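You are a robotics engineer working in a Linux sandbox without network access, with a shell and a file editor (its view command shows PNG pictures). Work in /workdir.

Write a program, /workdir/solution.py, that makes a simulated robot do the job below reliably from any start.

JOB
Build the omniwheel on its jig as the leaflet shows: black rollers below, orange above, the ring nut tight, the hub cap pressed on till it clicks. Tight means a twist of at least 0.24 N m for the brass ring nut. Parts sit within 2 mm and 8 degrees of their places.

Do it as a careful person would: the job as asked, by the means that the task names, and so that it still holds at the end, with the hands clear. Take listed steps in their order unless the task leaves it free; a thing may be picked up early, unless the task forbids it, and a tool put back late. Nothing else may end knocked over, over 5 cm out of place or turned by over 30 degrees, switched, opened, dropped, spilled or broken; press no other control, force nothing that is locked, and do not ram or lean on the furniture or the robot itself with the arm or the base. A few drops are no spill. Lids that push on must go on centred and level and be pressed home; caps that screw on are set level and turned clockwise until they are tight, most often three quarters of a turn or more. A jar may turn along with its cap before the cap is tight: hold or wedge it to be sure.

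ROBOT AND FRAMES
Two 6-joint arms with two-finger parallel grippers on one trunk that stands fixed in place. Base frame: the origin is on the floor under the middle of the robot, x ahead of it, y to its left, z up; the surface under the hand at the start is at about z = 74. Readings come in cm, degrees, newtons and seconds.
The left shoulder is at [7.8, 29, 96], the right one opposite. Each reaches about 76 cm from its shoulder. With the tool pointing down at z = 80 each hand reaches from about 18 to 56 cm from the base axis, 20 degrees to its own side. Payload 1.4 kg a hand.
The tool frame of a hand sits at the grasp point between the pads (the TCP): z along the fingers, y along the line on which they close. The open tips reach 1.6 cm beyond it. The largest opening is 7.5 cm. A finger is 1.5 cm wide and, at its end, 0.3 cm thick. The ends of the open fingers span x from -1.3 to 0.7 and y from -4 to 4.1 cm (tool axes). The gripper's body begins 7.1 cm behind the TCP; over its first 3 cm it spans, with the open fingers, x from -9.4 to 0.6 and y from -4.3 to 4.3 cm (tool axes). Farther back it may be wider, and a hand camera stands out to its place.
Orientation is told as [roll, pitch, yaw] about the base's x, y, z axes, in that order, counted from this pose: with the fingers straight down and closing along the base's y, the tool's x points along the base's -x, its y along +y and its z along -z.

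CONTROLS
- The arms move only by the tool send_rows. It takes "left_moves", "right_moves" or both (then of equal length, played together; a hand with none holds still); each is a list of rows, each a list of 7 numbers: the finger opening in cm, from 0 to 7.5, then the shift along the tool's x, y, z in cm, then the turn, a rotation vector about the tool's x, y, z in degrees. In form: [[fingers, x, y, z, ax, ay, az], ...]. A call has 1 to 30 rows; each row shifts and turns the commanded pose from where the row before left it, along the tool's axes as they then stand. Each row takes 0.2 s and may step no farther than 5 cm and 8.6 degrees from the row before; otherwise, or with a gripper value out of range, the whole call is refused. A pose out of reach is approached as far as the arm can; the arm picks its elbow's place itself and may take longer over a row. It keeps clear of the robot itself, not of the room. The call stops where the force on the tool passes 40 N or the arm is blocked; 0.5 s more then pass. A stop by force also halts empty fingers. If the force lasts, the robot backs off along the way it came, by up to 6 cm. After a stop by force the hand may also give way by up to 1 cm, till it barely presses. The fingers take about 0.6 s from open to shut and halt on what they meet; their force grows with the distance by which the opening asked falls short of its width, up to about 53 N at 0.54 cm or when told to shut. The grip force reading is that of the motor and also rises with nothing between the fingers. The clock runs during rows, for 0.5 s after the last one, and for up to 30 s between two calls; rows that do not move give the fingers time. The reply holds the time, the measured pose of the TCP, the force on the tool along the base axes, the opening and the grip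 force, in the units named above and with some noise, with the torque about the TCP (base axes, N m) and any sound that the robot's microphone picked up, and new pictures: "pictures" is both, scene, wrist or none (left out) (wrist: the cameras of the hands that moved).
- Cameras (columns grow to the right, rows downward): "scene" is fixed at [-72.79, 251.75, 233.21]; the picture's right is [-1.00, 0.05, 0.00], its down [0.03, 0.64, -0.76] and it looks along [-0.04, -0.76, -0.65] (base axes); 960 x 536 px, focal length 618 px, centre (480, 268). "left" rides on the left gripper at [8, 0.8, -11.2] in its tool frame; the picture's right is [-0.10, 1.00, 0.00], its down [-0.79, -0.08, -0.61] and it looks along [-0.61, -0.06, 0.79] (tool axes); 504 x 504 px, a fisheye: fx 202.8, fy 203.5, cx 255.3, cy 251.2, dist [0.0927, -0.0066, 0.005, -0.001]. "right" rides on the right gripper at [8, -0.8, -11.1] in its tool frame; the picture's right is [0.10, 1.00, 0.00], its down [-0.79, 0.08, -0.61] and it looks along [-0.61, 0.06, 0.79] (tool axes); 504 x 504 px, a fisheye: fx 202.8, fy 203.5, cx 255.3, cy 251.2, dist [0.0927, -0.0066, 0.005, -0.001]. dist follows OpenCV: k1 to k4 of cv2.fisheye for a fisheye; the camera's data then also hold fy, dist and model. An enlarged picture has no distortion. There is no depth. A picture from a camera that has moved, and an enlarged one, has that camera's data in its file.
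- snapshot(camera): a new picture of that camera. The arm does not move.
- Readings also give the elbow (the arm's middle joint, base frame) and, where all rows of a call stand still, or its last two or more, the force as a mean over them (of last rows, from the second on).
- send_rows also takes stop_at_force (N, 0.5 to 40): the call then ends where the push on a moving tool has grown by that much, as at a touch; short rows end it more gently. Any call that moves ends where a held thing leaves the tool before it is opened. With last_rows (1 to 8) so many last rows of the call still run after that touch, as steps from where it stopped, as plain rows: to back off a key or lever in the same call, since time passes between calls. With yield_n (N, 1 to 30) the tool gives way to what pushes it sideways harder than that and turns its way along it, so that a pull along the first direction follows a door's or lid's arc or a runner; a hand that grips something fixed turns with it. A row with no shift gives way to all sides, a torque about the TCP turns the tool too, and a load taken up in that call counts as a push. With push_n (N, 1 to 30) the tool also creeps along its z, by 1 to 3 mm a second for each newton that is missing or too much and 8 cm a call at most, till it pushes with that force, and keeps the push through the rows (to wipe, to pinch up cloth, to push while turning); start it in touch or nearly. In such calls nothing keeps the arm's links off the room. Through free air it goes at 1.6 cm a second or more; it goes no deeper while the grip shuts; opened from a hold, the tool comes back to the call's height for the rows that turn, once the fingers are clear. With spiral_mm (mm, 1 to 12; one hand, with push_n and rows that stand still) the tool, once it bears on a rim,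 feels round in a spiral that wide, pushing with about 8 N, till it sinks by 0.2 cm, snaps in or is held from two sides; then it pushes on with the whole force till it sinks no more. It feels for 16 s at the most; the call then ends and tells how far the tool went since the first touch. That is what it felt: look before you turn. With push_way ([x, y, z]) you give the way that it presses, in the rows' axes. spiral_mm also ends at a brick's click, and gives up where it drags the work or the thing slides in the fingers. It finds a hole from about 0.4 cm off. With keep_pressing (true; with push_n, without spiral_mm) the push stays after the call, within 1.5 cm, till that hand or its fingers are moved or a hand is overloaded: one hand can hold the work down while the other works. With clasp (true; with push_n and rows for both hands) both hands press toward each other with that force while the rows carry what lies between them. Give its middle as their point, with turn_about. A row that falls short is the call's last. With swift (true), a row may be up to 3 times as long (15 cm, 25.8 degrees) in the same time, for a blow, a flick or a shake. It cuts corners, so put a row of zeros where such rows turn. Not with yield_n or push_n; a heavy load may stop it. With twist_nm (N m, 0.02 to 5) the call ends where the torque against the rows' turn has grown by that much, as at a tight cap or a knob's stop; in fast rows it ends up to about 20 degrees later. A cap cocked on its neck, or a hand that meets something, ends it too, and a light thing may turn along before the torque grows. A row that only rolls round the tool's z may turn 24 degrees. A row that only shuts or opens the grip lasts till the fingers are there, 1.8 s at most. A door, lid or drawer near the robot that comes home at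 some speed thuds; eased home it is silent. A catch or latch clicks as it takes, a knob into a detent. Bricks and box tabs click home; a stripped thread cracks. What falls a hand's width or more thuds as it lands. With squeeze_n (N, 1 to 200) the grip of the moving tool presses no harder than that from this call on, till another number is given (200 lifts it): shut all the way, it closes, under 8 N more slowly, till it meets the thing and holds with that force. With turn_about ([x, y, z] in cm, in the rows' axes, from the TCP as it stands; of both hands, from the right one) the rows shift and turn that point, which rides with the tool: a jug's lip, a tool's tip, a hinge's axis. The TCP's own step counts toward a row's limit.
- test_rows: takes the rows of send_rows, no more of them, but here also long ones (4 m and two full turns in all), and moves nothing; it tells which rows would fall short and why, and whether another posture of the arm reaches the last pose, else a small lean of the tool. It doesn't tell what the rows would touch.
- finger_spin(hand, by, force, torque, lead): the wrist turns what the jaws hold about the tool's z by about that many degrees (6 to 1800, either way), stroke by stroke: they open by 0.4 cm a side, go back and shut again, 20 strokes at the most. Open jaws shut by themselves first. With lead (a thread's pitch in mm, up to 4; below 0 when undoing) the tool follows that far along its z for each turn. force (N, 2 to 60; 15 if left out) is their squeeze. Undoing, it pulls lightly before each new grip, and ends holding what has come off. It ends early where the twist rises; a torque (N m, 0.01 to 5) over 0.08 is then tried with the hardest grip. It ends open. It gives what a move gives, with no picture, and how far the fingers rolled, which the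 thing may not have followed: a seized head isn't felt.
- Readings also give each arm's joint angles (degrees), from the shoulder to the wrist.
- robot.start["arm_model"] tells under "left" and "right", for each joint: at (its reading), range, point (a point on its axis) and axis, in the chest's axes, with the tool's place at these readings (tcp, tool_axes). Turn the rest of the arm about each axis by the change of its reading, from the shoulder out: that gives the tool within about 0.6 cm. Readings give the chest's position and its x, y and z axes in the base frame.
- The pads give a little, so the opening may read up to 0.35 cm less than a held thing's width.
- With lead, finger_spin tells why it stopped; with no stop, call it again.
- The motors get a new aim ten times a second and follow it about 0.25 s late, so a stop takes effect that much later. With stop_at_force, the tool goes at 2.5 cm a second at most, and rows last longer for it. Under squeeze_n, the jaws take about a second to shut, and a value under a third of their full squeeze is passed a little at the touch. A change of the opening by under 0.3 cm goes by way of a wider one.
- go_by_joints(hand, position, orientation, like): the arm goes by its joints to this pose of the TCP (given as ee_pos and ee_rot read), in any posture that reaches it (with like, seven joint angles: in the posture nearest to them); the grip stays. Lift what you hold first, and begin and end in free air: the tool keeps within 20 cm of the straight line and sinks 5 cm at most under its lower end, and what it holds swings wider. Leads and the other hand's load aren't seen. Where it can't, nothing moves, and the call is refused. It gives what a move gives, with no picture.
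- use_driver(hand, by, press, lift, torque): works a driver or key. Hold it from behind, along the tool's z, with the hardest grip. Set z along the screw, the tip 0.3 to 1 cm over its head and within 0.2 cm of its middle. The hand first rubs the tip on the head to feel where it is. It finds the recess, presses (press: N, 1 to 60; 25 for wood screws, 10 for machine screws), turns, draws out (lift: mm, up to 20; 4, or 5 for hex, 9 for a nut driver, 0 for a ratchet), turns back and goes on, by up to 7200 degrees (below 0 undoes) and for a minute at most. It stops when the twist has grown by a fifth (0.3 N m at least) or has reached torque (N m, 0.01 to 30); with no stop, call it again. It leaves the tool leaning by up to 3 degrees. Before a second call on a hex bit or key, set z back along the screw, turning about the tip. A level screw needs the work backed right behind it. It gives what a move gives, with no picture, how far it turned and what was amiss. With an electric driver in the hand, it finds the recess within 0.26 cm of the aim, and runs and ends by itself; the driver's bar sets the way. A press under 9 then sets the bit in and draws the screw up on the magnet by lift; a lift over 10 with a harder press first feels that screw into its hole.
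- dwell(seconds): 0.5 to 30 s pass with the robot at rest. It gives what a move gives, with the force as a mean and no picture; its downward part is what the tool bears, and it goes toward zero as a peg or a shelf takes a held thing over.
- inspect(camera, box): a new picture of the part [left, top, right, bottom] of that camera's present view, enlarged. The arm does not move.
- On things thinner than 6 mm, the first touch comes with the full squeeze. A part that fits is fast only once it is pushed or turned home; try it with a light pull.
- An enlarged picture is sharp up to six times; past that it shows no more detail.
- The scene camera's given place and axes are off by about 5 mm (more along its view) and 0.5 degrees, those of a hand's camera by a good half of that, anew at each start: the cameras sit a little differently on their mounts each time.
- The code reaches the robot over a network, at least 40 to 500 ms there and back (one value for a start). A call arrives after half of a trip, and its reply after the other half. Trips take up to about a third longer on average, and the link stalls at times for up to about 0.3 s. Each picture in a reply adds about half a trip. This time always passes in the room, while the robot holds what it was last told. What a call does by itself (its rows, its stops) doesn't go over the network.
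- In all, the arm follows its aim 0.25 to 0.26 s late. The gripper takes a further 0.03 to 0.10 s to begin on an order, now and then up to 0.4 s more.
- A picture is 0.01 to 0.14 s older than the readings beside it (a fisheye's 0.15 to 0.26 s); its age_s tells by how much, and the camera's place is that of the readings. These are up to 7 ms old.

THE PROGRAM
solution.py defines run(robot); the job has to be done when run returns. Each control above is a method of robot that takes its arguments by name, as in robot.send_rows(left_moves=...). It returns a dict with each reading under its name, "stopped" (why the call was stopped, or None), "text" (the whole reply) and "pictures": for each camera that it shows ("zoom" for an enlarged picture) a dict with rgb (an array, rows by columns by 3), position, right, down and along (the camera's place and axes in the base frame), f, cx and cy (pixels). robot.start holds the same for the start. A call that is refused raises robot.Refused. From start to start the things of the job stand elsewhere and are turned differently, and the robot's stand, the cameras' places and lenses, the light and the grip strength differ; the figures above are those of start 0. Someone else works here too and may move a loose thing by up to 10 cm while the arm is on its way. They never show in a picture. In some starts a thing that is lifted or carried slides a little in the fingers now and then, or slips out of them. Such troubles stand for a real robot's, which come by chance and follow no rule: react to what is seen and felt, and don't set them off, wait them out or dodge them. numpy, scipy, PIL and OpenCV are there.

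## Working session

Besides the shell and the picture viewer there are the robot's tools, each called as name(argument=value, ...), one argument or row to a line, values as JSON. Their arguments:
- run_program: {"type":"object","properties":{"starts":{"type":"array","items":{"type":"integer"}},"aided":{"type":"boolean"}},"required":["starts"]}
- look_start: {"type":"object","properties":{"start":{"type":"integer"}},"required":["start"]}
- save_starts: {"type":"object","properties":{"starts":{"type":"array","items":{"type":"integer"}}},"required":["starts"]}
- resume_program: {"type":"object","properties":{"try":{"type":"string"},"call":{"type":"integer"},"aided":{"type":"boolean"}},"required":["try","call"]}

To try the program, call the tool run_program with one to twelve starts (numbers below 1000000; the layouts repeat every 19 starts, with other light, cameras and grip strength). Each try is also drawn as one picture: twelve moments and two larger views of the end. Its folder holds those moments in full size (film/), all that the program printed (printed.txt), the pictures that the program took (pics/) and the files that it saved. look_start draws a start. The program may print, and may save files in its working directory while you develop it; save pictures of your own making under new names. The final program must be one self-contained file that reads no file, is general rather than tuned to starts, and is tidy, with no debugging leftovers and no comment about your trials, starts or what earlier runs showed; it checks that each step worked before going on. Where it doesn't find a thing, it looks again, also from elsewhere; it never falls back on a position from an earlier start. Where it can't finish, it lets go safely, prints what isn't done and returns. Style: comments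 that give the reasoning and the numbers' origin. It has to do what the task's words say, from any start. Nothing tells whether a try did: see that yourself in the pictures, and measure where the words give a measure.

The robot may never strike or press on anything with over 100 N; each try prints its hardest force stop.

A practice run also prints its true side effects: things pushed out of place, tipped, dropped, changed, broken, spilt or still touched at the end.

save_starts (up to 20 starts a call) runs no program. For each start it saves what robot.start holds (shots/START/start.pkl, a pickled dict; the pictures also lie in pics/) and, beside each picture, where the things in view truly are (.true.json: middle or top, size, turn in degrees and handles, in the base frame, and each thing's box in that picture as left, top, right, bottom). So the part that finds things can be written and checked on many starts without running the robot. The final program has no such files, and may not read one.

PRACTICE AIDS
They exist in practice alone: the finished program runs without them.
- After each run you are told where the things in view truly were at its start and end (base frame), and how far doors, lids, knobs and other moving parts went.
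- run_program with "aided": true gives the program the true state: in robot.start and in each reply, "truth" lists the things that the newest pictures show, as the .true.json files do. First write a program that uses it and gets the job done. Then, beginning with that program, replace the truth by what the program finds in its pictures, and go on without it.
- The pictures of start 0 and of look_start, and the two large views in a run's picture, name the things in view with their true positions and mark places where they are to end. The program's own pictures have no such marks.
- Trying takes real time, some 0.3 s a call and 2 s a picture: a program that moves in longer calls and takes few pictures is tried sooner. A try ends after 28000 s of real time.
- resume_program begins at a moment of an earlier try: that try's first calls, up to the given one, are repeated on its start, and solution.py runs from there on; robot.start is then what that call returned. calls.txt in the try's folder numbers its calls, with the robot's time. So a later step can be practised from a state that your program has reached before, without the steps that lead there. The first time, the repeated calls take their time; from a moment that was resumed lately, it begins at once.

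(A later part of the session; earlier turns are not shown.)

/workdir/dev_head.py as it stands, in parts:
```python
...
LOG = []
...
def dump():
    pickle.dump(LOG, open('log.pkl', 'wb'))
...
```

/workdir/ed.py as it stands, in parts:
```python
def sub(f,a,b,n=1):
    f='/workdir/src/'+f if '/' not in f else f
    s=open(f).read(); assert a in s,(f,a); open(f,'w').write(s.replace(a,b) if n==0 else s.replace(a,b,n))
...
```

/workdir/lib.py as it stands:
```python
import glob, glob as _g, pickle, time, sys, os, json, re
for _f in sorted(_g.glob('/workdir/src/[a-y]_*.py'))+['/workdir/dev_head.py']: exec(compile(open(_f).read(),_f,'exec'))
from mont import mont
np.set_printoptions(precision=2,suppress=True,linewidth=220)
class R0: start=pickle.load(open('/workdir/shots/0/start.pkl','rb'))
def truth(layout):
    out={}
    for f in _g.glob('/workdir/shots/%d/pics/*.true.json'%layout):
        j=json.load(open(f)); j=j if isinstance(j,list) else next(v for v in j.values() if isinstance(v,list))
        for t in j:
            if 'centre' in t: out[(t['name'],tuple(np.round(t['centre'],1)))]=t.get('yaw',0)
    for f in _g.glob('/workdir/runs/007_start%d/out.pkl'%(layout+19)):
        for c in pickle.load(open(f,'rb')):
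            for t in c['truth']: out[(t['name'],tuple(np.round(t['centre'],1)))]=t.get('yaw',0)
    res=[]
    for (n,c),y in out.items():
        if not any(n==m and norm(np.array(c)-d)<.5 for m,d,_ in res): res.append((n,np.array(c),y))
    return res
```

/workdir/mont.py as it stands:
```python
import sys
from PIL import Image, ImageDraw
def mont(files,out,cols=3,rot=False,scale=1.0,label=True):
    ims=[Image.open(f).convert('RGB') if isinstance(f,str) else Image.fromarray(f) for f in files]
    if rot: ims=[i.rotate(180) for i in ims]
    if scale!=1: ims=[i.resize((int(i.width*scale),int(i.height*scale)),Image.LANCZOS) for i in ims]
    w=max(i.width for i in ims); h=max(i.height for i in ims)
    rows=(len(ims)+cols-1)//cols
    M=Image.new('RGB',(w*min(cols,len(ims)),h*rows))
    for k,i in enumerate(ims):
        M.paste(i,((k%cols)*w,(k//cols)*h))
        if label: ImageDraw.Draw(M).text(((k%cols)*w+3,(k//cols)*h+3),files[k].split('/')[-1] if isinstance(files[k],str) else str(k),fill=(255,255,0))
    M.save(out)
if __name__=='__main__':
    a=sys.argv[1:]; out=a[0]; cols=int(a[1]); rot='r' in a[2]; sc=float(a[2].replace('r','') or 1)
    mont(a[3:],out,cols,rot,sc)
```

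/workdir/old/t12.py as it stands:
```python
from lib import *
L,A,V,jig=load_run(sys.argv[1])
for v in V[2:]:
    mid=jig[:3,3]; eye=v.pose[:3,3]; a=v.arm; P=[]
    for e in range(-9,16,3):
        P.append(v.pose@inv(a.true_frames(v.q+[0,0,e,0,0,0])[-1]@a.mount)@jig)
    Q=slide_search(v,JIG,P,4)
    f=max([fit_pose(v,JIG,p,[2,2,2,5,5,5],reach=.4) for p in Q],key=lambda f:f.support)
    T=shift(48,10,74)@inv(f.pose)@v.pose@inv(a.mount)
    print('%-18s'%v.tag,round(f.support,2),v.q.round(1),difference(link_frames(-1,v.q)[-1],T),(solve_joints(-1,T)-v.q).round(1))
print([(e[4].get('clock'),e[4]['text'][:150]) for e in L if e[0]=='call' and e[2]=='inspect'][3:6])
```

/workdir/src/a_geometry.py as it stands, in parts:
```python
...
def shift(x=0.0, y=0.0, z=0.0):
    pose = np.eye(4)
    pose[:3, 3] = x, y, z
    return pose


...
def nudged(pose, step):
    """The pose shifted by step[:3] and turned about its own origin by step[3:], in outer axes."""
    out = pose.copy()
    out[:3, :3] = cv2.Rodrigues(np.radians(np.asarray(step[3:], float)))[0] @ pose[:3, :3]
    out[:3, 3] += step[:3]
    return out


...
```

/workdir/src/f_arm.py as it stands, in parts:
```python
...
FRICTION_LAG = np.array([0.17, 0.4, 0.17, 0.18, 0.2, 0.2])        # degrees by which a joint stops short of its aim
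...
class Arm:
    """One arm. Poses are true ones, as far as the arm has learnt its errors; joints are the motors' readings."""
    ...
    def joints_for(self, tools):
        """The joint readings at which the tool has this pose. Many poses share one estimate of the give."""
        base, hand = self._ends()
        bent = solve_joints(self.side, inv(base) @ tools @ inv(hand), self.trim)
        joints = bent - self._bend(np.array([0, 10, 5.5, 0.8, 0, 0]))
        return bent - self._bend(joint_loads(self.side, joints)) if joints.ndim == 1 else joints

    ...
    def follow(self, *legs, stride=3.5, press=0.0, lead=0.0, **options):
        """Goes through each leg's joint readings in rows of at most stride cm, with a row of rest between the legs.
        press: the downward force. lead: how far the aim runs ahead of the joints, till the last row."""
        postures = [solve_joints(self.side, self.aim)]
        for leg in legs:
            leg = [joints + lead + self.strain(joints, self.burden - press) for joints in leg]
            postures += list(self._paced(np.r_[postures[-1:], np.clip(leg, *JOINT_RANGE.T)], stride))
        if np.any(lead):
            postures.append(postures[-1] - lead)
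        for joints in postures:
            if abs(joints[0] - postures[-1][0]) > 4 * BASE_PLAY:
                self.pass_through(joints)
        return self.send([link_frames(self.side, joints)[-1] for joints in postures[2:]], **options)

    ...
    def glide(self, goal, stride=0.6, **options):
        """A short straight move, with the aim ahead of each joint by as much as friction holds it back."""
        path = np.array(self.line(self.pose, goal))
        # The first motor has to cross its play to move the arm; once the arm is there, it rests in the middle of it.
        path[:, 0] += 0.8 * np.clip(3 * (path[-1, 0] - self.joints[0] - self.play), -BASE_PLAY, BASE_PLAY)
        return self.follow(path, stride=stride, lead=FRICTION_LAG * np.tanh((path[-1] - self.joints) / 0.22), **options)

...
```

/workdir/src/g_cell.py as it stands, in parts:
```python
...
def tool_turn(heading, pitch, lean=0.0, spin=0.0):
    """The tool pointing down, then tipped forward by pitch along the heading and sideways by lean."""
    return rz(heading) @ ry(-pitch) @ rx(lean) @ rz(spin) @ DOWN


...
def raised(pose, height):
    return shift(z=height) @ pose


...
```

```bash
cd /workdir && cat mk.sh dev_head.py dev_run.py x7.py x8.py ed.py sm.py tr.py; ls runs | tail -12; df -h /workdir | tail -1
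```

```text
#!/bin/sh
cd /workdir && cat src/[a-y]_*.py dev_head.py dev_run.py "$@" > solution.py && python -c "import solution"


# ================================================================ development only
import pickle, time, traceback, sys, os
np.set_printoptions(precision=2, suppress=True, linewidth=200)
LOG = []
NOTES = open('notes.txt', 'w') if os.getcwd() != '/workdir' else sys.stdout
SPY = None
class Spy:
    def __init__(s, robot):
        global SPY
        s.r = robot; s.start = robot.start; s.Refused = robot.Refused; s.n = 0; s.clock = 0; s.wait = 0; SPY = s; s.t0 = time.time(); s.pic = 0
    def __getattr__(s, name):
        def call(**kw):
            t = time.time(); r = getattr(s.r, name)(**kw); s.wait += time.time() - t; s.n += 1; s.clock = r.get('clock', s.clock)
            LOG.append(('call', s.n, name, kw, {k: v for k, v in r.items() if k != 'pictures'}))
            if r.get('stopped'): note('   STOPPED', r['stopped'])
            for k in r:
                if 'sound' in k or 'hear' in k: note('   SOUND', k, r[k])
            return r
        return call
def note(*a):
    print('[%d %.0f]' % (SPY.n, SPY.clock) if SPY else '', *[round(float(x), 2) if isinstance(x, (float, np.floating)) else x for x in a], file=NOTES, flush=True)
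def dump():
    pickle.dump(LOG, open('log.pkl', 'wb'))
def _named(): return {k: v for k, v in globals().items() if isinstance(v, (Kind, Shape))}
def save_obj(obj, name):
    ids = {id(v): k for k, v in _named().items()}
    class P(pickle.Pickler):
        def persistent_id(s, o):
            if isinstance(o, Spy): return 'SPY'
            if isinstance(o, type) and globals().get(o.__name__) is o: return o.__name__
            return ids.get(id(o))
    with open(name, 'wb') as f: P(f).dump(obj)
def load_obj(name):
    class U(pickle.Unpickler):
        def persistent_load(s, k): return globals()[k]
    return U(open(name, 'rb')).load()
def _view_state(v):
    d = {k: x for k, x in v.__dict__.items() if k not in ('smooth', 'slope_x', 'slope_y')}; d['rgb'] = cv2.imencode('.png', v.rgb)[1]; return d
def _view_restore(v, d):
    View.__init__(v, dict(rgb=cv2.imdecode(d['rgb'], 1), f=d['focal'][0], fy=d['focal'][1], cx=d['centre'][0] + .5, cy=d['centre'][1] + .5, dist=d['fisheye']), d['pose'], d['hand'])
View.__getstate__ = _view_state; View.__setstate__ = _view_restore
def _arm_state(a):
    d = dict(a.__dict__); d['lens'] = {k: v for k, v in a.lens.items() if k != 'rgb'}; return d
def _arm_restore(a, d): a.__dict__.update(d); a.lens['rgb'] = np.zeros((504, 504, 3), np.uint8)
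Arm.__getstate__ = _arm_state; Arm.__setstate__ = _arm_restore
def drawn(view, items, others=(), text=''):
    im = view.rgb.copy()
    for k, (sh, T) in enumerate(items):
        e = visible_edges(view, sh, T, [b for j, b in enumerate(items) if j != k] + list(others), most=900)
        for u in view.pixels(apply(T, e[:, :3])): cv2.circle(im, (int(u[0] * 16), int(u[1] * 16)), 10, [(255, 255, 0), (255, 0, 255), (0, 255, 255), (255, 0, 0)][k % 4], -1, cv2.LINE_AA, 4)
    im = np.ascontiguousarray(im[::-1, ::-1]); cv2.putText(im, text, (5, 30), 0, 0.55, (255, 255, 255), 1, cv2.LINE_AA); return im
def shot(tag, view, items, others=(), text=''):
    cv2.imwrite('o%03d_%s.jpg' % (SPY.n, tag.replace(' ', '_')), drawn(view, items, others, text)[..., ::-1])
FITS = []
_fit_pose = fit_pose
def fit_pose(*a, **k):
    f = _fit_pose(*a, **k); FITS.append(f); del FITS[:-20]; return f
def wrap(cls, name):
    def deco(fn):
        old = getattr(cls, name); setattr(cls, name, lambda *a, **k: fn(old, *a, **k))
    return deco
@wrap(Arm, 'learn')
def _(old, arm, seen, true, *a):
    before = arm.pose; old(arm, seen, true, *a)
    note('  learn', arm.name, len(arm.sightings), 'miss', difference(true, seen), 'left', difference(true, arm.pose @ inv(before) @ seen), 'd4', arm.errors[9])
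@wrap(Arm, 'find_mount')
def _(old, arm):
    r = old(arm); note('mount', arm.name, r, max(f.support for f in FITS[-3:]), difference(arm.told_mount, arm.mount)); return r
@wrap(Cell, 'measure')
def _(old, c, arm, view, kind, look, place, others):
    del FITS[:]; f = old(c, arm, view, kind, look, place, others); b = f or max(FITS, key=lambda f: f.support)
    col = colour_masks(view, arm.mat)[kind.colour][own_pixels(view, kind.shape, b.pose, others)]
    note(' measure', kind.name, arm.name, place, 'OK' if f else 'NO', b.pose[:3, 3], 'tilt', tilt_of(b.pose), 'sup', np.array([x.support for x in FITS]), 'col', col.mean() if col.size else -1., col.size)
    if SPY:
        shot('measure', view, [(kind.shape, b.pose)], others, '%s %.2f %s' % (kind.name, b.support, bool(f)))
        save_obj((arm.mat, view, kind, kind.looks.index(look), place, others, b), 'm%03d.pkl' % SPY.n)
    return f
@wrap(Cell, 'refine')
def _(old, c, arm, view, thing):
    was = thing.pose; cov = thing.covariance; del FITS[:]; r = old(c, arm, view, thing); s = max(f.support for f in FITS)
    note(' refine', thing.kind.name, arm.name, r, 'sup', s, 'moved', difference(was, thing.pose), 'at', thing.pose[:3, 3])
    if SPY:
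        shot('refine', view, [thing.body], c.bodies(thing), '%s %.2f %s' % (thing.kind.name, s, r))
        save_obj((arm.mat, view, thing.kind, was, cov, c.bodies(thing), thing.pose), 'r%03d.pkl' % SPY.n)
    return r
@wrap(Cell, 'carve_clutter')
def _(old, c, glances):
    old(c, glances)
    if SPY: save_obj([g.view for g in glances], 'glances%03d.pkl' % SPY.n)
def lean_of(T): return 'p%.0f/r%.0f' % (np.degrees(np.arcsin(-T[2, 0])), np.degrees(np.arcsin(T[2, 1])))
_make_plan = make_plan
def make_plan(c, thing, target, *a, **k):
    t = time.time(); r = _make_plan(c, thing, target, *a, **k); p, q = r or (None, None)
    if SPY:
        note('PLAN', thing.kind.name, thing.pose[:3, 3], *(['NONE'] if not p else [p.arm.name, 'w', p.grip.width, 'open', p.opening, 'drop', q.drop, lean_of(p.tool), lean_of(q.tool), 'seat', q.seat, target.seats[q.seat][:3, 3] - c.things[0].pose[:3, 3]]), '%.1fs' % (time.time() - t))
        save_obj((c, thing, target), 'plan%03d.pkl' % SPY.n)
    return r
@wrap(Arm, 'glide')
def _(old, arm, goal, **k):
    d = difference(arm.pose, goal); q0 = arm.joints; r = old(arm, goal, **k); e = difference(goal, arm.pose)
    LOG.append(('glide', SPY.n if SPY else 0, arm.side, q0, arm.joints_for(goal), arm.joints, arm.burden, d, e, k))
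    note('    glide', d[:3], 'err', e[:3], 'rot', norm(e[3:]), 'F', arm.force, 'Tz', arm.torque[2]); return r
@wrap(Assembler, 'before_release')
def _(old, c, arm, seat):
    keep = c.in_hand; goal, drop = c.line_up(arm, seat); c.in_hand = keep
    if goal is not None:
        S = c.holder_of(c.held.kind).pose @ c.held.kind.seats[seat]; d = difference(goal @ keep, arm.pose @ keep)
        note('  RELEASE at', d[:3] @ S[:3, :3], d[3:] @ S[:3, :3], 'drop', drop)
@wrap(Assembler, 'inspect')
def _(old, c, arm, thing, seat):
    r = old(c, arm, thing, seat); S = c.holder_of(thing.kind).pose @ thing.kind.seats[seat]
    note('  inspect', np.array([f.support for f in FITS[-4:]]), difference(np.eye(4), inv(S) @ thing.pose)); return r
@wrap(Assembler, 'fit_one')
def _(old, c, kind):
    save_obj(c, 'state%03d.pkl' % SPY.n); old(c, kind); save_obj(c, 'state%03d.pkl' % SPY.n)
@wrap(Arm, 'set_fingers')
def _(old, arm, opening, **k):
    r = old(arm, opening, **k); note('   fingers', opening, '->', arm.gap, r[arm.name + '_gripper_force']); return r
@wrap(Assembler, 'sight_held')
def _(old, c, arm, view):
    was = c.in_hand; del FITS[:]; r = old(c, arm, view); note('  held', r, 'sup', max(f.support for f in FITS), 'off', difference(was, c.in_hand), 'gap', arm.gap); return r
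@wrap(Assembler, 'sight_holder')
def _(old, c, view, holder):
    del FITS[:]; r = old(c, view, holder); f = max(FITS, key=lambda f: f.support); M = f.pose @ inv(holder.pose)
    note('  holder', r is not None, 'sup', f.support, 'off', difference(holder.pose, f.pose))
    if SPY:
        shot('holder', view, [(t.kind.shape, M @ t.pose) for t in [c.things[0]] + c.wheel()] + ([c.held.body] if c.held else []))
        save_obj((c, view, holder), 'h%03d.pkl' % SPY.n)
    return r
@wrap(Assembler, 'install')
def _(old, c, arm, thing, *a):
    if SPY: save_obj((c, arm, thing, a), 'inst%03d.pkl' % SPY.n)
    r = old(c, arm, thing, *a); note('INSTALLED' if thing.seat is not None else 'NOT SEATED', thing.kind.name); return r
_reach_over = reach_over
def reach_over(c, thing):
    r = _reach_over(c, thing); note('REACH', thing.kind.name, thing.middle, 'axis', wrapped(yaw_of(thing.pose) - heading_to(c.nearer_arm(thing.middle), thing.middle), 180), r and (r[0].name, 180 - tilt_of(r[1]), r[2])); return r
def resumed(robot, path):
    o = load_obj('/workdir/runs/' + path); c = o[0] if isinstance(o, tuple) else o
    c.__class__ = Assembler; robot.n = int(''.join(filter(str.isdigit, path.split('/')[-1])))
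    return o
def run(robot):
    global NOTES
    NOTES = open('notes.txt', 'w')
    robot = Spy(robot)
    try: main(robot)
    except Exception: print(traceback.format_exc()[-250:]); traceback.print_exc(file=NOTES)
    note('END real %.0f wait %.0f' % (time.time() - robot.t0, robot.wait))
    dump()
def main(robot):
    c = Assembler(robot); c.survey()
    far = lambda t: norm((t.middle - c.nearer_arm(t.middle).base)[:2])
    for t in sorted(c.things, key=far)[-3:]:
        for k in range(3):
            if far(t) > (66.5 if k == 0 else 64) and t.kind.shape is ROLLER and t in c.things and c.confirm(t): c.draw_near(t); c.confirm(t)
    c.build(LEAFLET)
def main(robot):
    arm = Arm(robot, 'left'); rng = np.random.default_rng(5)
    T = shift(50, 36, 80) @ tool_turn(8, 28)
    Arm(robot, 'right').follow([np.array([-30, 5, 100, 70, 90, 0.])])
    arm.opening = 3
    arm.follow([solve_joints(1, raised(T, 12))], [solve_joints(1, T)])
    F = lambda q: link_frames(1, q)[-1]
    for k in range(12):
        arm.follow([solve_joints(1, raised(T, -k * .6))])
        if arm.told_pose[2, 3] > arm.aim[2, 3] + 1: break
    q = arm.joints; fr = link_frames(1, q); ax = joint_axes(1, fr); J = np.c_[np.cross(ax, fr[-1, :3, 3] - fr[:6, :3, 3]) / 100, ax]
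    C = np.degrees(1 / np.array([80, 80, 80, 20, 20, 20.]))
    for k in range(40):
        f = rng.uniform(6, 18); w = np.r_[rng.uniform(-.3, .3, 2) * f, -f, rng.uniform(-.012, .012) * f, 0, rng.uniform(-.012, .012) * f]
        arm.follow([q + C * (J @ w)], stride=1.5); note(w, arm.force, arm.torque, difference(F(q), arm.told_pose))
    arm.follow([solve_joints(1, T)])
def sub(f,a,b,n=1):
    f='/workdir/src/'+f if '/' not in f else f
    s=open(f).read(); assert a in s,(f,a); open(f,'w').write(s.replace(a,b) if n==0 else s.replace(a,b,n))
def between(f,a,b,new):
    f='/workdir/src/'+f if '/' not in f else f
    s=open(f).read(); i=s.index(a); j=s.index(b,i+1) if b else len(s); open(f,'w').write(s[:i]+new+s[j:])
import sys,re
# short story of a run
for run in sys.argv[1:]:
    out=[]; n=0
    for l in open('/workdir/runs/%s/notes.txt'%run):
        m=re.match(r'\[(\d+) (\d+)\] (.*)',l)
        if not m:
            if 'Error' in l or 'Unfinished:' in l: out.append(l.strip()[:150])
            continue
        k,t,s=m.groups()
        if s.startswith('PLAN'):
            w=s.split(); n=0
            out.append('|%s %s-'%(k,w[1]) if 'NONE' in s else '|%s %s %s'%(k,w[1],re.sub(r'.*\] (.)\w+ w (\S+) open \S+ drop (\S+) (\S+) (\S+) seat.*',r'\1 w\2 d\3 \5',s)))
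        elif s.startswith('  held'): n+=1
        elif s.startswith('INSTALLED'): out.append('ok%d'%n)
        elif s.startswith('NOT SEATED'): out.append('NOTSEATED%d'%n)
        elif s.startswith('REACH'): out.append('|%s DRAW'%k)
        elif s.startswith(' refine') and 'False' in s: out.append('%s GONE'%k)
        elif s.startswith('!') or s.startswith('END'): out.append('[%s %s] '%(k,t)+s[:90])
        elif 'STOPPED' in s: out.append('%s STOP(%s)'%(k,s.strip()[8:48]))
    print(run,' '.join(out),'\n')
import pickle,sys
run,a,b=sys.argv[1],int(sys.argv[2]),int(sys.argv[3]); keys=sys.argv[4:]; last=None
for l in pickle.load(open('runs/%s/log.pkl'%run,'rb')):
    if l[0]=='call' and a<=l[1]<=b and l[2]!='send_rows':
        o=' '.join('%s%s y%.0f t%s'%(t['name'][:3],t['centre'],t.get('yaw',0),t.get('tilt')) for t in l[4].get('truth',[]) if 'centre' in t and any(k in t['name'] for k in keys))
        if o!=last and o: print(l[1],o)
        last=o
022_start7
022_start8
023_start1
023_start4
023_start7
023_start8
024_start4
025_start4
026_start0
026_start1
026_start13
026_start8
/dev/vda        252G  3.4G   78G   5% /
```

```bash
cd /workdir && python sm.py 026_start0 026_start1 026_start8 026_start13; grep '^\[' runs/026_start13/notes.txt | tail -14 | cut -c1-200; ls runs/026_start13 | grep '^o4[4-9]'
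```

```text
026_start0 |72 DRAW |83 DRAW |93 DRAW |104 black l w2.0 d0.0 p10/r0 |115 hub l w2.2 d0.0 p35/r0 ok8 |189 grey- |189 grey- |189 grey l w2.57 d0.0 p48/r0 |191 white l w5.71 d0.0 p20/r0 |205 grey- |205 grey l w2.57 d0.0 p48/r0 |219 grey r w5.71 d0.0 p35/r-0 ok3 |247 black l w2.0 d0.22 p29/r43 NOTSEATED3 |272 black- |272 black- |272 black- |274 black l w2.0 d0.26 p34/r-36 ok5 |304 black l w2.0 d0.22 p8/r-42 ok3 |328 black l w2.0 d0.26 p23/r36 ok3 |354 black l w2.0 d0.6 p19/r-17 ok3 |374 black l w2.0 d0.95 p21/r-0 ok3 399 GONE |406 black l w2.0 d0.22 p29/r43 ok5 |433 white l w5.71 d0.0 p20/r-0 ok3 |467 orange r w2.0 d0.37 p27/r-36 ok3 |496 orange r w2.0 d0.38 p36/r30 ok4 |522 orange r w2.0 d0.34 p0/r30 ok3 |545 orange r w2.0 d0.38 p35/r-30 ok8 |620 orange r w3.2 d1.0 p36/r-0 ok4 |660 orange- |660 orange r w3.2 d0.0 p-0/r0 |671 orange l w2.0 d0.82 p20/r-6 ok3 |697 blue l w3.8 d0.0 p42/r-0 <run_path>.Unfinished: insert [802 1203] END real 1435 wait 1308 

026_start1 |84 black l w3.2 d0.0 p-0/r0 |96 hub r w2.2 d0.0 p42/r0 ok4 |122 grey l w5.71 d0.0 p28/r-0 ok3 |155 black r w2.0 d0.22 p33/r-42 ok5 |183 black l w2.0 d0.26 p16/r-37 ok3 |206 black l w2.0 d0.26 p17/r36 208 GONE 210 GONE |217 black l w2.0 d0.25 p9/r36 ok3 |245 black l w2.0 d0.26 p37/r-36 ok3 |270 black r w2.0 d0.22 p0/r35 ok3 |294 black- |294 black l w2.0 d0.0 p42/r-6 |311 black r w2.0 d0.38 p30/r30 ok4 |341 white l w5.71 d0.0 p42/r-0 344 GONE |346 white l w5.71 d0.0 p48/r-0 ok3 |382 orange r w2.0 d0.34 p1/r-30 ok3 |404 orange r w2.0 d0.38 p17/r30 ok5 |435 orange r w2.0 d0.31 p16/r-35 ok3 |457 orange r w2.0 d0.38 p17/r31 ok5 |496 orange r w3.2 d0.91 p18/r1 ok3 |524 orange r w3.2 d0.91 p18/r1 ok4 |567 blue r w3.8 d0.0 p28/r0 ok3 |590 ring r w3.36 d0.0 p42/r0 920 STOP(stopped in row 11 (right hand): the torq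) ok3 |927 hub r w2.4 d0.0 p35/r0 951 STOP(stopped in row 3 (right hand): the arm w) ok3 [957 1355] END real 1787 wait 1668 

026_start8 |82 black l w2.0 d0.0 p20/r0 |94 hub l w2.2 d0.0 p20/r0 ok3 |122 grey l w5.71 d0.0 p42/r-0 ok3 |157 black l w2.0 d0.22 p34/r42 ok3 |189 black r w2.0 d0.22 p30/r42 ok3 |222 black l w2.0 d0.22 p-0/r37 ok3 |244 black l w2.0 d0.22 p1/r-36 ok3 |269 black l w2.0 d0.26 p33/r-36 ok3 |302 black r w2.0 d0.74 p27/r11 ok3 |333 white l w5.71 d0.0 p42/r-0 ok3 |381 orange l w2.0 d0.3 p7/r35 ok3 |401 orange r w2.0 d0.34 p-1/r30 ok3 |432 orange l w2.0 d0.38 p30/r-29 ok3 |465 orange r w2.0 d0.38 p35/r31 ok4 |500 orange l w2.0 d0.38 p16/r-30 ok4 |528 orange r w3.2 d0.98 p29/r1 ok5 |575 blue r w3.8 d0.0 p42/r-0 ok3 |605 ring r w3.36 d0.0 p28/r-0 611 STOP(stopped in row 14 (right hand): the held) |618 ring r w3.36 d0.0 p35/r-0 798 STOP(stopped in row 5 (right hand): the held ) NOTSEATED5 |806 ring l w3.36 d0.0 p20/r-0 <run_path>.Unfinished: line-up [827 1158] END real 1550 wait 1438 

026_start13 |74 DRAW |87 DRAW |97 DRAW |111 DRAW |122 DRAW |132 DRAW |142 DRAW |153 DRAW |164 hub l w2.2 d0.0 p-0/r0 ok3 |195 grey l w5.71 d0.0 p28/r-0 ok3 |228 black l w2.0 d0.22 p26/r43 ok9 |284 black l w2.0 d0.22 p0/r-37 ok3 |306 black l w2.0 d0.22 p1/r-36 ok3 |326 black l w2.0 d0.26 p23/r36 ok3 |351 black r w2.0 d0.26 p33/r35 NOTSEATED3 |388 black r w2.0 d0.96 p28/r-1 ok3 |421 black- |421 black- |421 black- |421 DRAW |431 black- |431 black- |431 black- |431 DRAW |442 black l w3.2 d0.83 p7/r-1 <run_path>.Unfinished: line-up [454 754] END real 814 wait 742 

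[442 735]  refine black roller left True sup 0.65 moved [ 0.32  0.04  0.03  0.27  0.01 -1.02] at [74.91 28.66 75.26]
[442 735] PLAN black roller [74.91 28.66 75.26] left w 3.2 open 4.7 drop 0.83 p48/r1 p7/r-1 seat 0 [3.51 1.91 4.21] 0.2s
[444 737]  refine black roller left True sup 0.59 moved [-0.12 -0.06 -0.17 -0.05 -0.01  0.32] at [74.79 28.6  75.09]
[445 739]     glide [-0.05 -0.13 -1.4 ] err [0.11 0.06 0.48] rot 0.31 F [-2.6 -0.3  0.1] Tz -0.03
[446 740]     glide [-0.11 -0.06 -0.48] err [-0.04  0.06  0.05] rot 0.36 F [ 4.3  0.3 -0.7] Tz -0.01
[447 742]     glide [ 0.04 -0.06 -1.75] err [0.1  0.06 0.47] rot 0.31 F [-2.5 -0.6 -0.3] Tz -0.01
[448 743]     glide [-0.1  -0.06 -0.47] err [0.03 0.06 0.13] rot 0.26 F [-4.1 -0.7  0.3] Tz -0.01
[449 745]    fingers 0 -> 3.06 16.1
[451 750]   held True sup 0.64 off [-0.14 -0.   -0.01  1.91 -0.09  0.9 ] gap 3.06
[451 750]   holder True sup 0.58 off [-0.15 -0.01  0.21 -0.08  0.49  2.44]
[452 753]     glide [-0.39  0.05 -0.68] err [ 0.06  0.09 -0.06] rot 0.12 F [-6.4  3.  -1.1] Tz 0.03
[453 754]     glide [-0.06 -0.09  0.06] err [0.05 0.   0.05] rot 0.08 F [-7.7  3.7  0.4] Tz 0.03
[454 754]   held False sup 0.26 off [0. 0. 0. 0. 0. 0.] gap 3.06
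[454 754] END real 814 wait 742
o442_refine.jpg
o444_refine.jpg
o451_holder.jpg
```

```bash
cd /workdir && grep -E '^\[(20[5-9]|21[0-9]|34[2-9]) ' runs/026_start1/notes.txt | grep -v glide | cut -c1-200; ls runs/026_start1 | grep -E '^o(20[5-9]|21[0-9]|34[0-9])'
```

```text
[206 304]  refine black roller left True sup 0.61 moved [0.01 0.12 0.06 0.28 0.04 0.31] at [25.93 20.12 75.1 ]
[206 304] PLAN black roller [25.93 20.12 75.1 ] left w 2.0 open 3.5 drop 0.26 p19/r6 p17/r36 seat 3 [-3.59 -1.81  4.16] 0.7s
[208 307]  measure black roller left [25.93 20.12 74.1 ] NO [25.29 15.94 75.01] tilt 0.43 sup [0.1  0.24 0.11 0.24] col 0.0 224
[208 307]  refine black roller left False sup 0.24 moved [0. 0. 0. 0. 0. 0.] at [25.93 20.12 75.1 ]
[210 310]  measure black roller left [25.93 20.12 74.1 ] NO [26.9  18.74 75.2 ] tilt 2.26 sup [0.02 0.02 0.02 0.02] col 0.0 229
[210 310]  refine black roller left False sup 0.02 moved [0. 0. 0. 0. 0. 0.] at [25.93 20.12 75.1 ]
[215 314]  measure black roller left [24.5 11.  74. ] OK [24.65 11.08 74.98] tilt 0.22 sup [0.58 0.58 0.58 0.56] col 0.95 239
[217 316]  refine black roller left True sup 0.59 moved [ 0.15 -0.07 -0.05  0.25 -0.04 -0.17] at [24.8  11.01 74.94]
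[217 316] PLAN black roller [24.8  11.01 74.94] left w 2.0 open 3.5 drop 0.25 p10/r0 p9/r36 seat 3 [-3.59 -1.81  4.16] 0.7s
[219 320]  refine black roller left True sup 0.67 moved [-0.07  0.04  0.14  0.08 -0.04 -0.37] at [24.73 11.05 75.08]
[344 511]  measure white disc left [61.06 -0.28 74.15] NO [61.08  0.4  73.88] tilt 0.39 sup [0.59 0.59 0.59 0.58] col 0.31 205
[344 511]  refine white disc left False sup 0.59 moved [0. 0. 0. 0. 0. 0.] at [61.06 -0.28 74.15]
[346 513]  refine white disc left True sup 0.58 moved [ 0.12  0.51  0.31 -0.03 -0.2   0.12] at [61.18  0.23 74.46]
[346 513] PLAN white disc [61.18  0.23 74.46] left w 5.71 open 7.21 drop 0.0 p48/r0 p48/r-0 seat 0 [ 0.   -0.02  4.51] 0.0s
[348 514]  refine white disc left True sup 0.58 moved [ 0.05  0.11 -0.27  0.19  0.07  0.08] at [61.23  0.35 74.19]
o206_refine.jpg
o208_measure.jpg
o208_refine.jpg
o210_measure.jpg
o210_refine.jpg
o215_measure.jpg
o217_refine.jpg
o219_refine.jpg
o341_refine.jpg
o344_measure.jpg
o344_refine.jpg
o346_refine.jpg
o348_refine.jpg
```

```bash
cd /workdir && ls runs/026_start13/pics | tail -4; python mont.py my/a.png 3 1 runs/026_start13/o451_holder.jpg $(ls runs/026_start13/pics/*.png | tail -1) runs/026_start1/o341_refine.jpg runs/026_start1/o344_refine.jpg runs/026_start1/o344_measure.jpg runs/026_start1/o348_refine.jpg; grep -E '^\[34[01] ' runs/026_start1/notes.txt | cut -c1-200
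```

```text
502_zoom.json
502_zoom.png
505_zoom.json
505_zoom.png
[341 501]  refine white disc right True sup 0.64 moved [-0.37 -0.37 -0.14  0.02  0.3  -0.02] at [61.06 -0.28 74.15]
[341 501] PLAN white disc [61.06 -0.28 74.15] left w 5.71 open 7.21 drop 0.0 p42/r-0 p42/r-0 seat 0 [ 0.   -0.02  4.51] 0.0s
```

View /workdir/my/a.png

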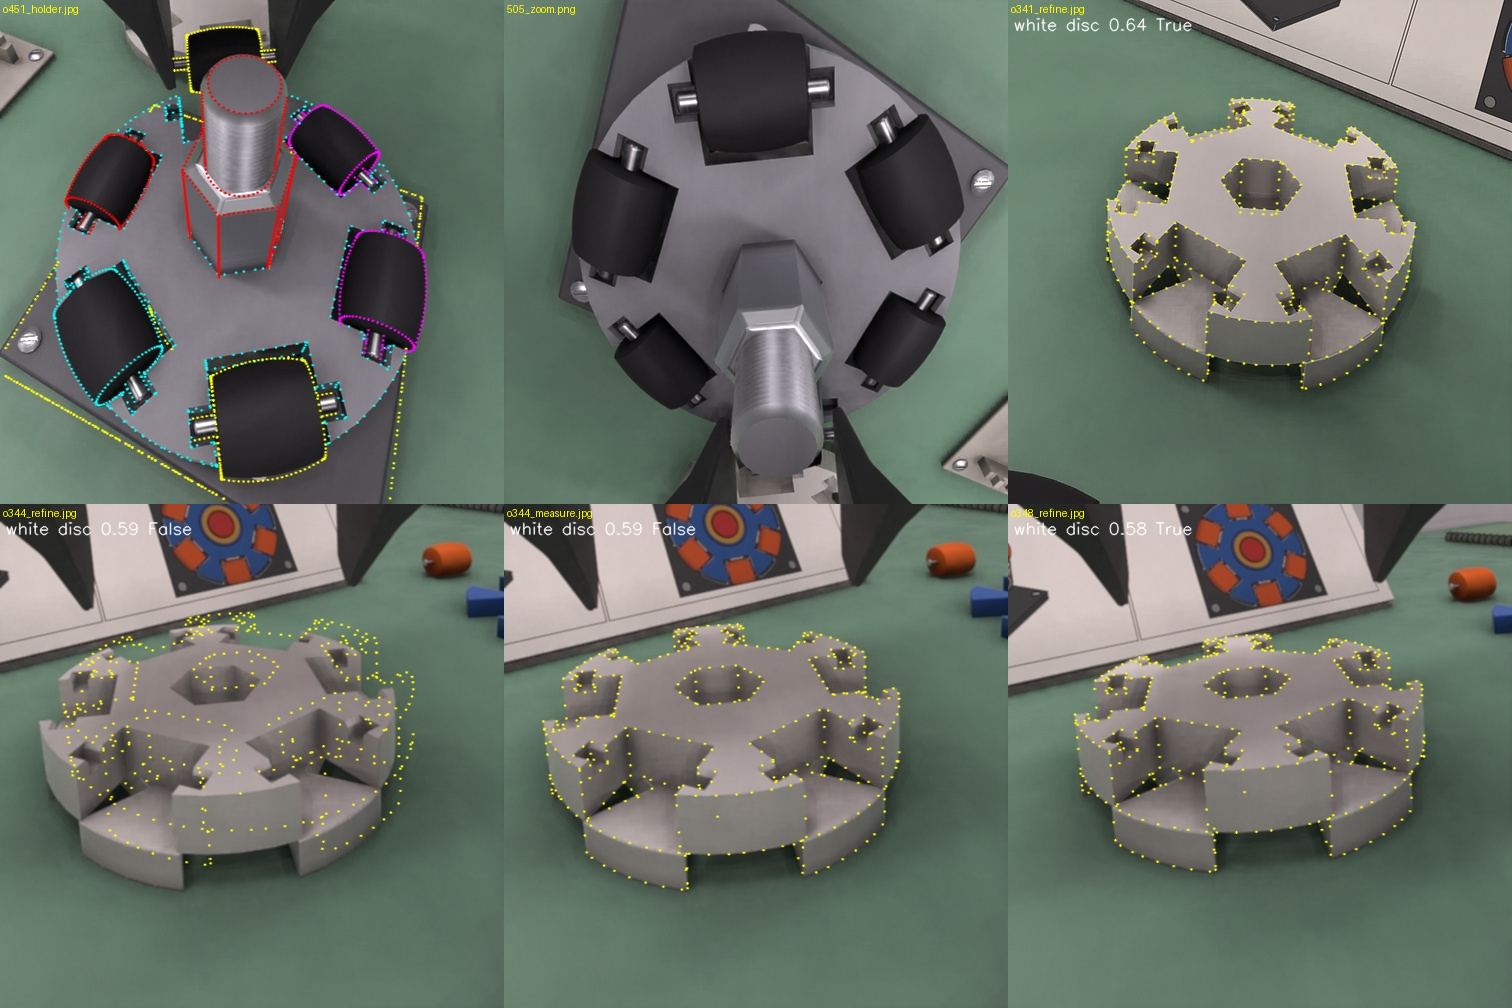

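```bash
cd /workdir && cat t12.py && cat > x9.py <<'EOF'
def main(robot):
    global FRICTION_LAG, REST
    base = FRICTION_LAG.copy()
    arm = Arm(robot, 'left'); rng = np.random.default_rng(int(robot.start['left_ee_pos'][0] * 100))
    Arm(robot, 'right').follow([np.array([-30, 5, 100, 70, 90, 0.])])
    arm.opening = 3
    out = []
    for rep in range(10):
        T = shift(48 + rng.uniform(-4, 4), 4 + rng.uniform(-6, 6), 90) @ tool_turn(-30, rng.uniform(20, 40), rng.uniform(-30, 30), rng.uniform(-40, 40))
        arm.follow([arm.joints_for(T)])
        for v in rng.permutation(4):
            REST, f = [(0, 1.0), (0, 1.3), (1, 1.0), (1, 1.3)][v]; FRICTION_LAG = base * f
            T = nudged(T, np.r_[rng.normal(0, .3, 2), 1.3, 0, 0, 0])
            for k in range(4):
                arm.glide(T); out.append((v, k) + LOG[-1][3:])
            for k, h in enumerate((0.8, 0.5)):
                T = raised(T, -h); arm.glide(T, stride=0.3); out.append((v, 4 + k) + LOG[-1][3:])
    pickle.dump(out, open('exp.pkl', 'wb'))
EOF
python - <<'EOF'
from ed import *
sub('f_arm.py',"            postures.append(postures[-1] - lead)","            postures += postures[-1:] * REST + [postures[-1] - lead]")
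EOF
./mk.sh x9.py
```

```text
from lib import *
G=[]
for f in glob.glob('runs/%s_*/log.pkl'%sys.argv[1]): G+=[l for l in pickle.load(open(f,'rb')) if l[0]=='glide' and not l[-1].get('press')]
side,q0,qg,q,bur,d,e=[np.array([g[i] for g in G]) for i in range(2,9)]; slow=np.array(['stride' in g[-1] for g in G])
print(len(G)); dq=qg-q0; r=q-qg
ok=(np.abs(e[:,2])<.45)&(qg[:,2]>40)
for j in range(6):
    o=[]
    for lo,hi in ((0,.07),(.07,.15),(.15,.3),(.3,.6),(.6,1.5),(1.5,30)):
        m=ok&~slow&(np.abs(dq[:,j])>=lo)&(np.abs(dq[:,j])<hi); x=r[m,j]*np.sign(dq[m,j]); o.append('%5.2f±%.2f(%d)'%(x.mean(),x.std(),m.sum()) if m.sum() else '-')
    print(j,*o)
for b in np.unique(bur): m=ok&(bur==b)&~slow; print(b,m.sum(),r[m].mean(0),e[m,:3].mean(0))
for lo,hi in ((0,.12),(.12,.2),(.2,.4),(.4,1),(1,9)):
    m=ok&~slow&(norm(d[:,:3])>=lo)&(norm(d[:,:3])<hi); print(lo,hi,m.sum(),np.sqrt((e[m]**2).mean(0)),((norm(e[m,:2])<.07)&(np.abs(e[m,2])<.105)).mean().round(2),(norm(e[m,:2])<.07).mean().round(2))
m=ok&slow; h=np.radians(-side*qg[:,0]); rad=e[:,0]*np.cos(h)+e[:,1]*np.sin(h); tan=-e[:,0]*np.sin(h)+e[:,1]*np.cos(h)
print('lower',m.sum(),'rad',rad[m].mean(),rad[m].std(),'tan',tan[m].std(),'z',e[m,2].mean(),e[m,2].std())
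```

run_program(
  starts=[1,4,8,13],
  aided=true,
)

```text
start 1: the program ran to its end; ended at 351 s after 251 calls; force stops 0; side effects: none; picture: runs/027_start1/film.png
truly, at the start (base frame, cm): wheel hub middle [68.7, -32.5, 78.2], turned 33.0 degrees; grey lower disc middle [60.9, 26.9, 74.6], turned -89.0 degrees; white middle disc middle [62.2, 0.1, 75.1], turned -145.0 degrees; blue top disc middle [61.8, -18.6, 75.3], turned -88.0 degrees; black barrel roller middle [47.5, -1.0, 75.8], turned -17.0 degrees; black barrel roller middle [37.8, 10.0, 75.0], turned -14.0 degrees; black barrel roller middle [25.8, 18.0, 75.0], turned -79.0 degrees; black barrel roller middle [31.4, 7.0, 75.0], turned 13.0 degrees; black barrel roller middle [36.3, 15.1, 75.0], turned 135.0 degrees; orange barrel roller middle [34.4, -40.8, 75.0], turned -42.0 degrees; orange barrel roller middle [58.1, -29.2, 75.0], turned -43.0 degrees; orange barrel roller middle [65.7, -44.2, 75.0], turned 81.0 degrees; orange barrel roller middle [33.0, -10.7, 75.0], turned -72.0 degrees; orange barrel roller middle [46.6, -13.9, 75.0], turned -176.0 degrees; orange barrel roller middle [70.4, -20.6, 75.0], turned -102.0 degrees; brass ring nut middle [55.2, -35.0, 74.4], turned 160.0 degrees
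truly, at the end (base frame, cm): wheel hub middle [68.7, -32.5, 78.2], turned 33.0 degrees; grey lower disc middle [60.9, 26.9, 74.6], turned -89.0 degrees; white middle disc middle [62.2, 0.1, 75.1], turned -145.0 degrees; blue top disc middle [61.8, -18.6, 75.3], turned -88.0 degrees; black barrel roller middle [47.5, -1.0, 75.8], turned -17.0 degrees; black barrel roller middle [65.2, 11.4, 75.0], turned 173.0 degrees; black barrel roller middle [37.8, 10.0, 75.0], turned -14.0 degrees; black barrel roller middle [25.8, 18.0, 75.0], turned -79.0 degrees; black barrel roller middle [31.4, 7.0, 75.0], turned 13.0 degrees; black barrel roller middle [36.3, 15.1, 75.0], turned 135.0 degrees; orange barrel roller middle [34.4, -40.8, 75.0], turned -42.0 degrees; orange barrel roller middle [58.1, -29.2, 75.0], turned -43.0 degrees; orange barrel roller middle [65.7, -44.2, 75.0], turned 81.0 degrees; orange barrel roller middle [33.0, -10.7, 75.0], turned -72.0 degrees; orange barrel roller middle [46.6, -13.9, 75.0], turned -176.0 degrees; orange barrel roller middle [70.4, -20.6, 75.0], turned -102.0 degrees

start 4: the program ran to its end; ended at 363 s after 251 calls; force stops 0; side effects: none; picture: runs/027_start4/film.png
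truly, at the start (base frame, cm): wheel hub middle [63.7, -18.9, 78.2], turned -167.0 degrees; grey lower disc middle [69.9, 31.8, 74.6], turned -137.0 degrees; white middle disc middle [62.9, 14.6, 75.1], turned -83.0 degrees; blue top disc middle [64.3, -4.7, 75.3], turned -98.0 degrees; black barrel roller middle [37.0, 24.1, 75.0], turned 28.0 degrees; black barrel roller middle [56.1, 4.2, 75.0], turned -118.0 degrees; black barrel roller middle [36.8, 7.9, 75.0], turned -77.0 degrees; black barrel roller middle [45.1, 20.0, 75.4], turned -83.0 degrees; black barrel roller middle [39.1, 14.3, 75.0], turned -56.0 degrees; black barrel roller middle [39.3, -1.9, 75.0], turned 83.0 degrees; orange barrel roller middle [33.0, -4.4, 75.0], turned -1.0 degrees; orange barrel roller middle [57.6, -26.7, 75.0], turned 15.0 degrees; orange barrel roller middle [32.0, -22.8, 75.0], turned 126.0 degrees; orange barrel roller middle [44.7, -3.3, 75.8], turned 61.0 degrees; orange barrel roller middle [53.2, -32.0, 75.0], turned -17.0 degrees; orange barrel roller middle [39.9, -8.8, 75.0], turned -31.0 degrees
truly, at the end (base frame, cm): wheel hub middle [63.7, -18.9, 78.2], turned -167.0 degrees; grey lower disc middle [69.9, 31.8, 74.6], turned -137.0 degrees; white middle disc middle [62.9, 14.6, 75.1], turned -83.0 degrees; blue top disc middle [64.3, -4.7, 75.3], turned -98.0 degrees; black barrel roller middle [37.0, 24.1, 75.0], turned 28.0 degrees; black barrel roller middle [56.1, 4.2, 75.0], turned -118.0 degrees; black barrel roller middle [36.8, 7.9, 75.0], turned -77.0 degrees; black barrel roller middle [45.1, 20.0, 75.4], turned -83.0 degrees; black barrel roller middle [39.1, 14.3, 75.0], turned -56.0 degrees; black barrel roller middle [39.3, -1.9,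 75.0], turned 83.0 degrees; orange barrel roller middle [33.0, -4.4, 75.0], turned -1.0 degrees; orange barrel roller middle [57.6, -26.7, 75.0], turned 15.0 degrees; orange barrel roller middle [32.0, -22.8, 75.0], turned 126.0 degrees; orange barrel roller middle [44.7, -3.3, 75.8], turned 61.0 degrees; orange barrel roller middle [53.2, -32.0, 75.0], turned -17.0 degrees; orange barrel roller middle [39.9, -8.8, 75.0], turned -31.0 degrees

start 8: the program ran to its end; ended at 350 s after 251 calls; force stops 0; side effects: none; picture: runs/027_start8/film.png
truly, at the start (base frame, cm): wheel hub middle [57.1, 8.7, 78.2], turned -46.0 degrees; grey lower disc middle [67.4, 36.3, 74.6], turned 2.0 degrees; white middle disc middle [67.5, 13.3, 75.1], turned -102.0 degrees; blue top disc middle [64.2, -2.4, 75.3], turned 145.0 degrees; black barrel roller middle [38.2, 17.9, 75.0], turned -59.0 degrees; black barrel roller middle [41.7, 37.7, 75.0], turned -11.0 degrees; black barrel roller middle [53.8, -4.6, 75.0], turned -29.0 degrees; black barrel roller middle [47.2, 9.6, 75.8], turned 82.0 degrees; black barrel roller middle [31.5, 28.8, 75.0], turned 53.0 degrees; black barrel roller middle [37.8, 3.6, 75.0], turned 95.0 degrees; orange barrel roller middle [43.5, -3.3, 75.0], turned -131.0 degrees; orange barrel roller middle [57.7, -36.9, 75.0], turned -95.0 degrees; orange barrel roller middle [35.3, -5.9, 75.0], turned 18.0 degrees; orange barrel roller middle [33.6, -18.3, 75.0], turned 158.0 degrees; orange barrel roller middle [30.3, 7.5, 75.0], turned 39.0 degrees; orange barrel roller middle [34.8, -24.1, 75.0], turned -83.0 degrees
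truly, at the end (base frame, cm): wheel hub middle [57.1, 8.7, 78.2], turned -46.0 degrees; grey lower disc middle [67.4, 36.3, 74.6], turned 2.0 degrees; white middle disc middle [67.5, 13.3, 75.1], turned -102.0 degrees; blue top disc middle [64.2, -2.4, 75.3], turned 145.0 degrees; black barrel roller middle [38.2, 17.9, 75.0], turned -59.0 degrees; black barrel roller middle [41.7, 37.7, 75.0], turned -11.0 degrees; black barrel roller middle [53.8, -4.6, 75.0], turned -29.0 degrees; black barrel roller middle [47.2, 9.6, 75.8], turned 82.0 degrees; black barrel roller middle [31.5, 28.8, 75.0], turned 53.0 degrees; black barrel roller middle [37.8, 3.6, 75.0], turned 95.0 degrees; orange barrel roller middle [43.5, -3.3, 75.0], turned -131.0 degrees; orange barrel roller middle [57.7, -36.9, 75.0], turned -95.0 degrees; orange barrel roller middle [35.3, -5.9, 75.0], turned 18.0 degrees; orange barrel roller middle [33.6, -18.3, 75.0], turned 158.0 degrees; orange barrel roller middle [30.3, 7.5, 75.0], turned 39.0 degrees; orange barrel roller middle [34.8, -24.1, 75.0], turned -83.0 degrees

start 13: the program ran to its end; ended at 377 s after 251 calls; force stops 0; side effects: none; picture: runs/027_start13/film.png
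truly, at the start (base frame, cm): wheel hub middle [36.8, 13.4, 78.2], turned -46.0 degrees; grey lower disc middle [61.7, 38.0, 74.6], turned -160.0 degrees; white middle disc middle [59.5, 16.0, 75.1], turned 5.0 degrees; blue top disc middle [60.4, -3.3, 75.3], turned -81.0 degrees; black barrel roller middle [30.1, 15.2, 75.0], turned 131.0 degrees; black barrel roller middle [40.0, 22.3, 75.0], turned 101.0 degrees; black barrel roller middle [44.4, 19.6, 75.0], turned -86.0 degrees; black barrel roller middle [38.6, 27.7, 75.0], turned 27.0 degrees; black barrel roller middle [39.1, -2.0, 75.0], turned 83.0 degrees; black barrel roller middle [80.6, 30.2, 75.0], turned 126.0 degrees; orange barrel roller middle [69.3, 7.4, 75.0], turned -131.0 degrees; orange barrel roller middle [41.4, 5.9, 75.0], turned -80.0 degrees; orange barrel roller middle [70.7, -0.7, 75.0], turned 117.0 degrees; orange barrel roller middle [47.9, -14.1, 76.0], turned -44.0 degrees; orange barrel roller middle [39.3, -19.8, 75.0], turned -78.0 degrees; orange barrel roller middle [38.2, -7.6, 75.0], turned -67.0 degrees
truly, at the end (base frame, cm): wheel hub middle [36.8, 13.4, 78.2], turned -46.0 degrees; grey lower disc middle [61.7, 38.0, 74.6], turned -160.0 degrees; white middle disc middle [59.5, 16.0, 75.1], turned 5.0 degrees; blue top disc middle [60.4, -3.3, 75.3], turned -81.0 degrees; black barrel roller middle [30.1, 15.2, 75.0], turned 131.0 degrees; black barrel roller middle [40.0, 22.3, 75.0], turned 101.0 degrees; black barrel roller middle [44.4, 19.6, 75.0], turned -86.0 degrees; black barrel roller middle [38.6, 27.7, 75.0], turned 27.0 degrees; black barrel roller middle [39.1, -2.0, 75.0], turned 83.0 degrees; black barrel roller middle [80.6, 30.2, 75.0],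 turned 126.0 degrees; orange barrel roller middle [69.3, 7.4, 75.0], turned -131.0 degrees; orange barrel roller middle [41.4, 5.9, 75.0], turned -80.0 degrees; orange barrel roller middle [70.7, -0.7, 75.0], turned 117.0 degrees; orange barrel roller middle [47.9, -14.1, 76.0], turned -44.0 degrees; orange barrel roller middle [39.3, -19.8, 75.0], turned -78.0 degrees; orange barrel roller middle [38.2, -7.6, 75.0], turned -67.0 degrees
```

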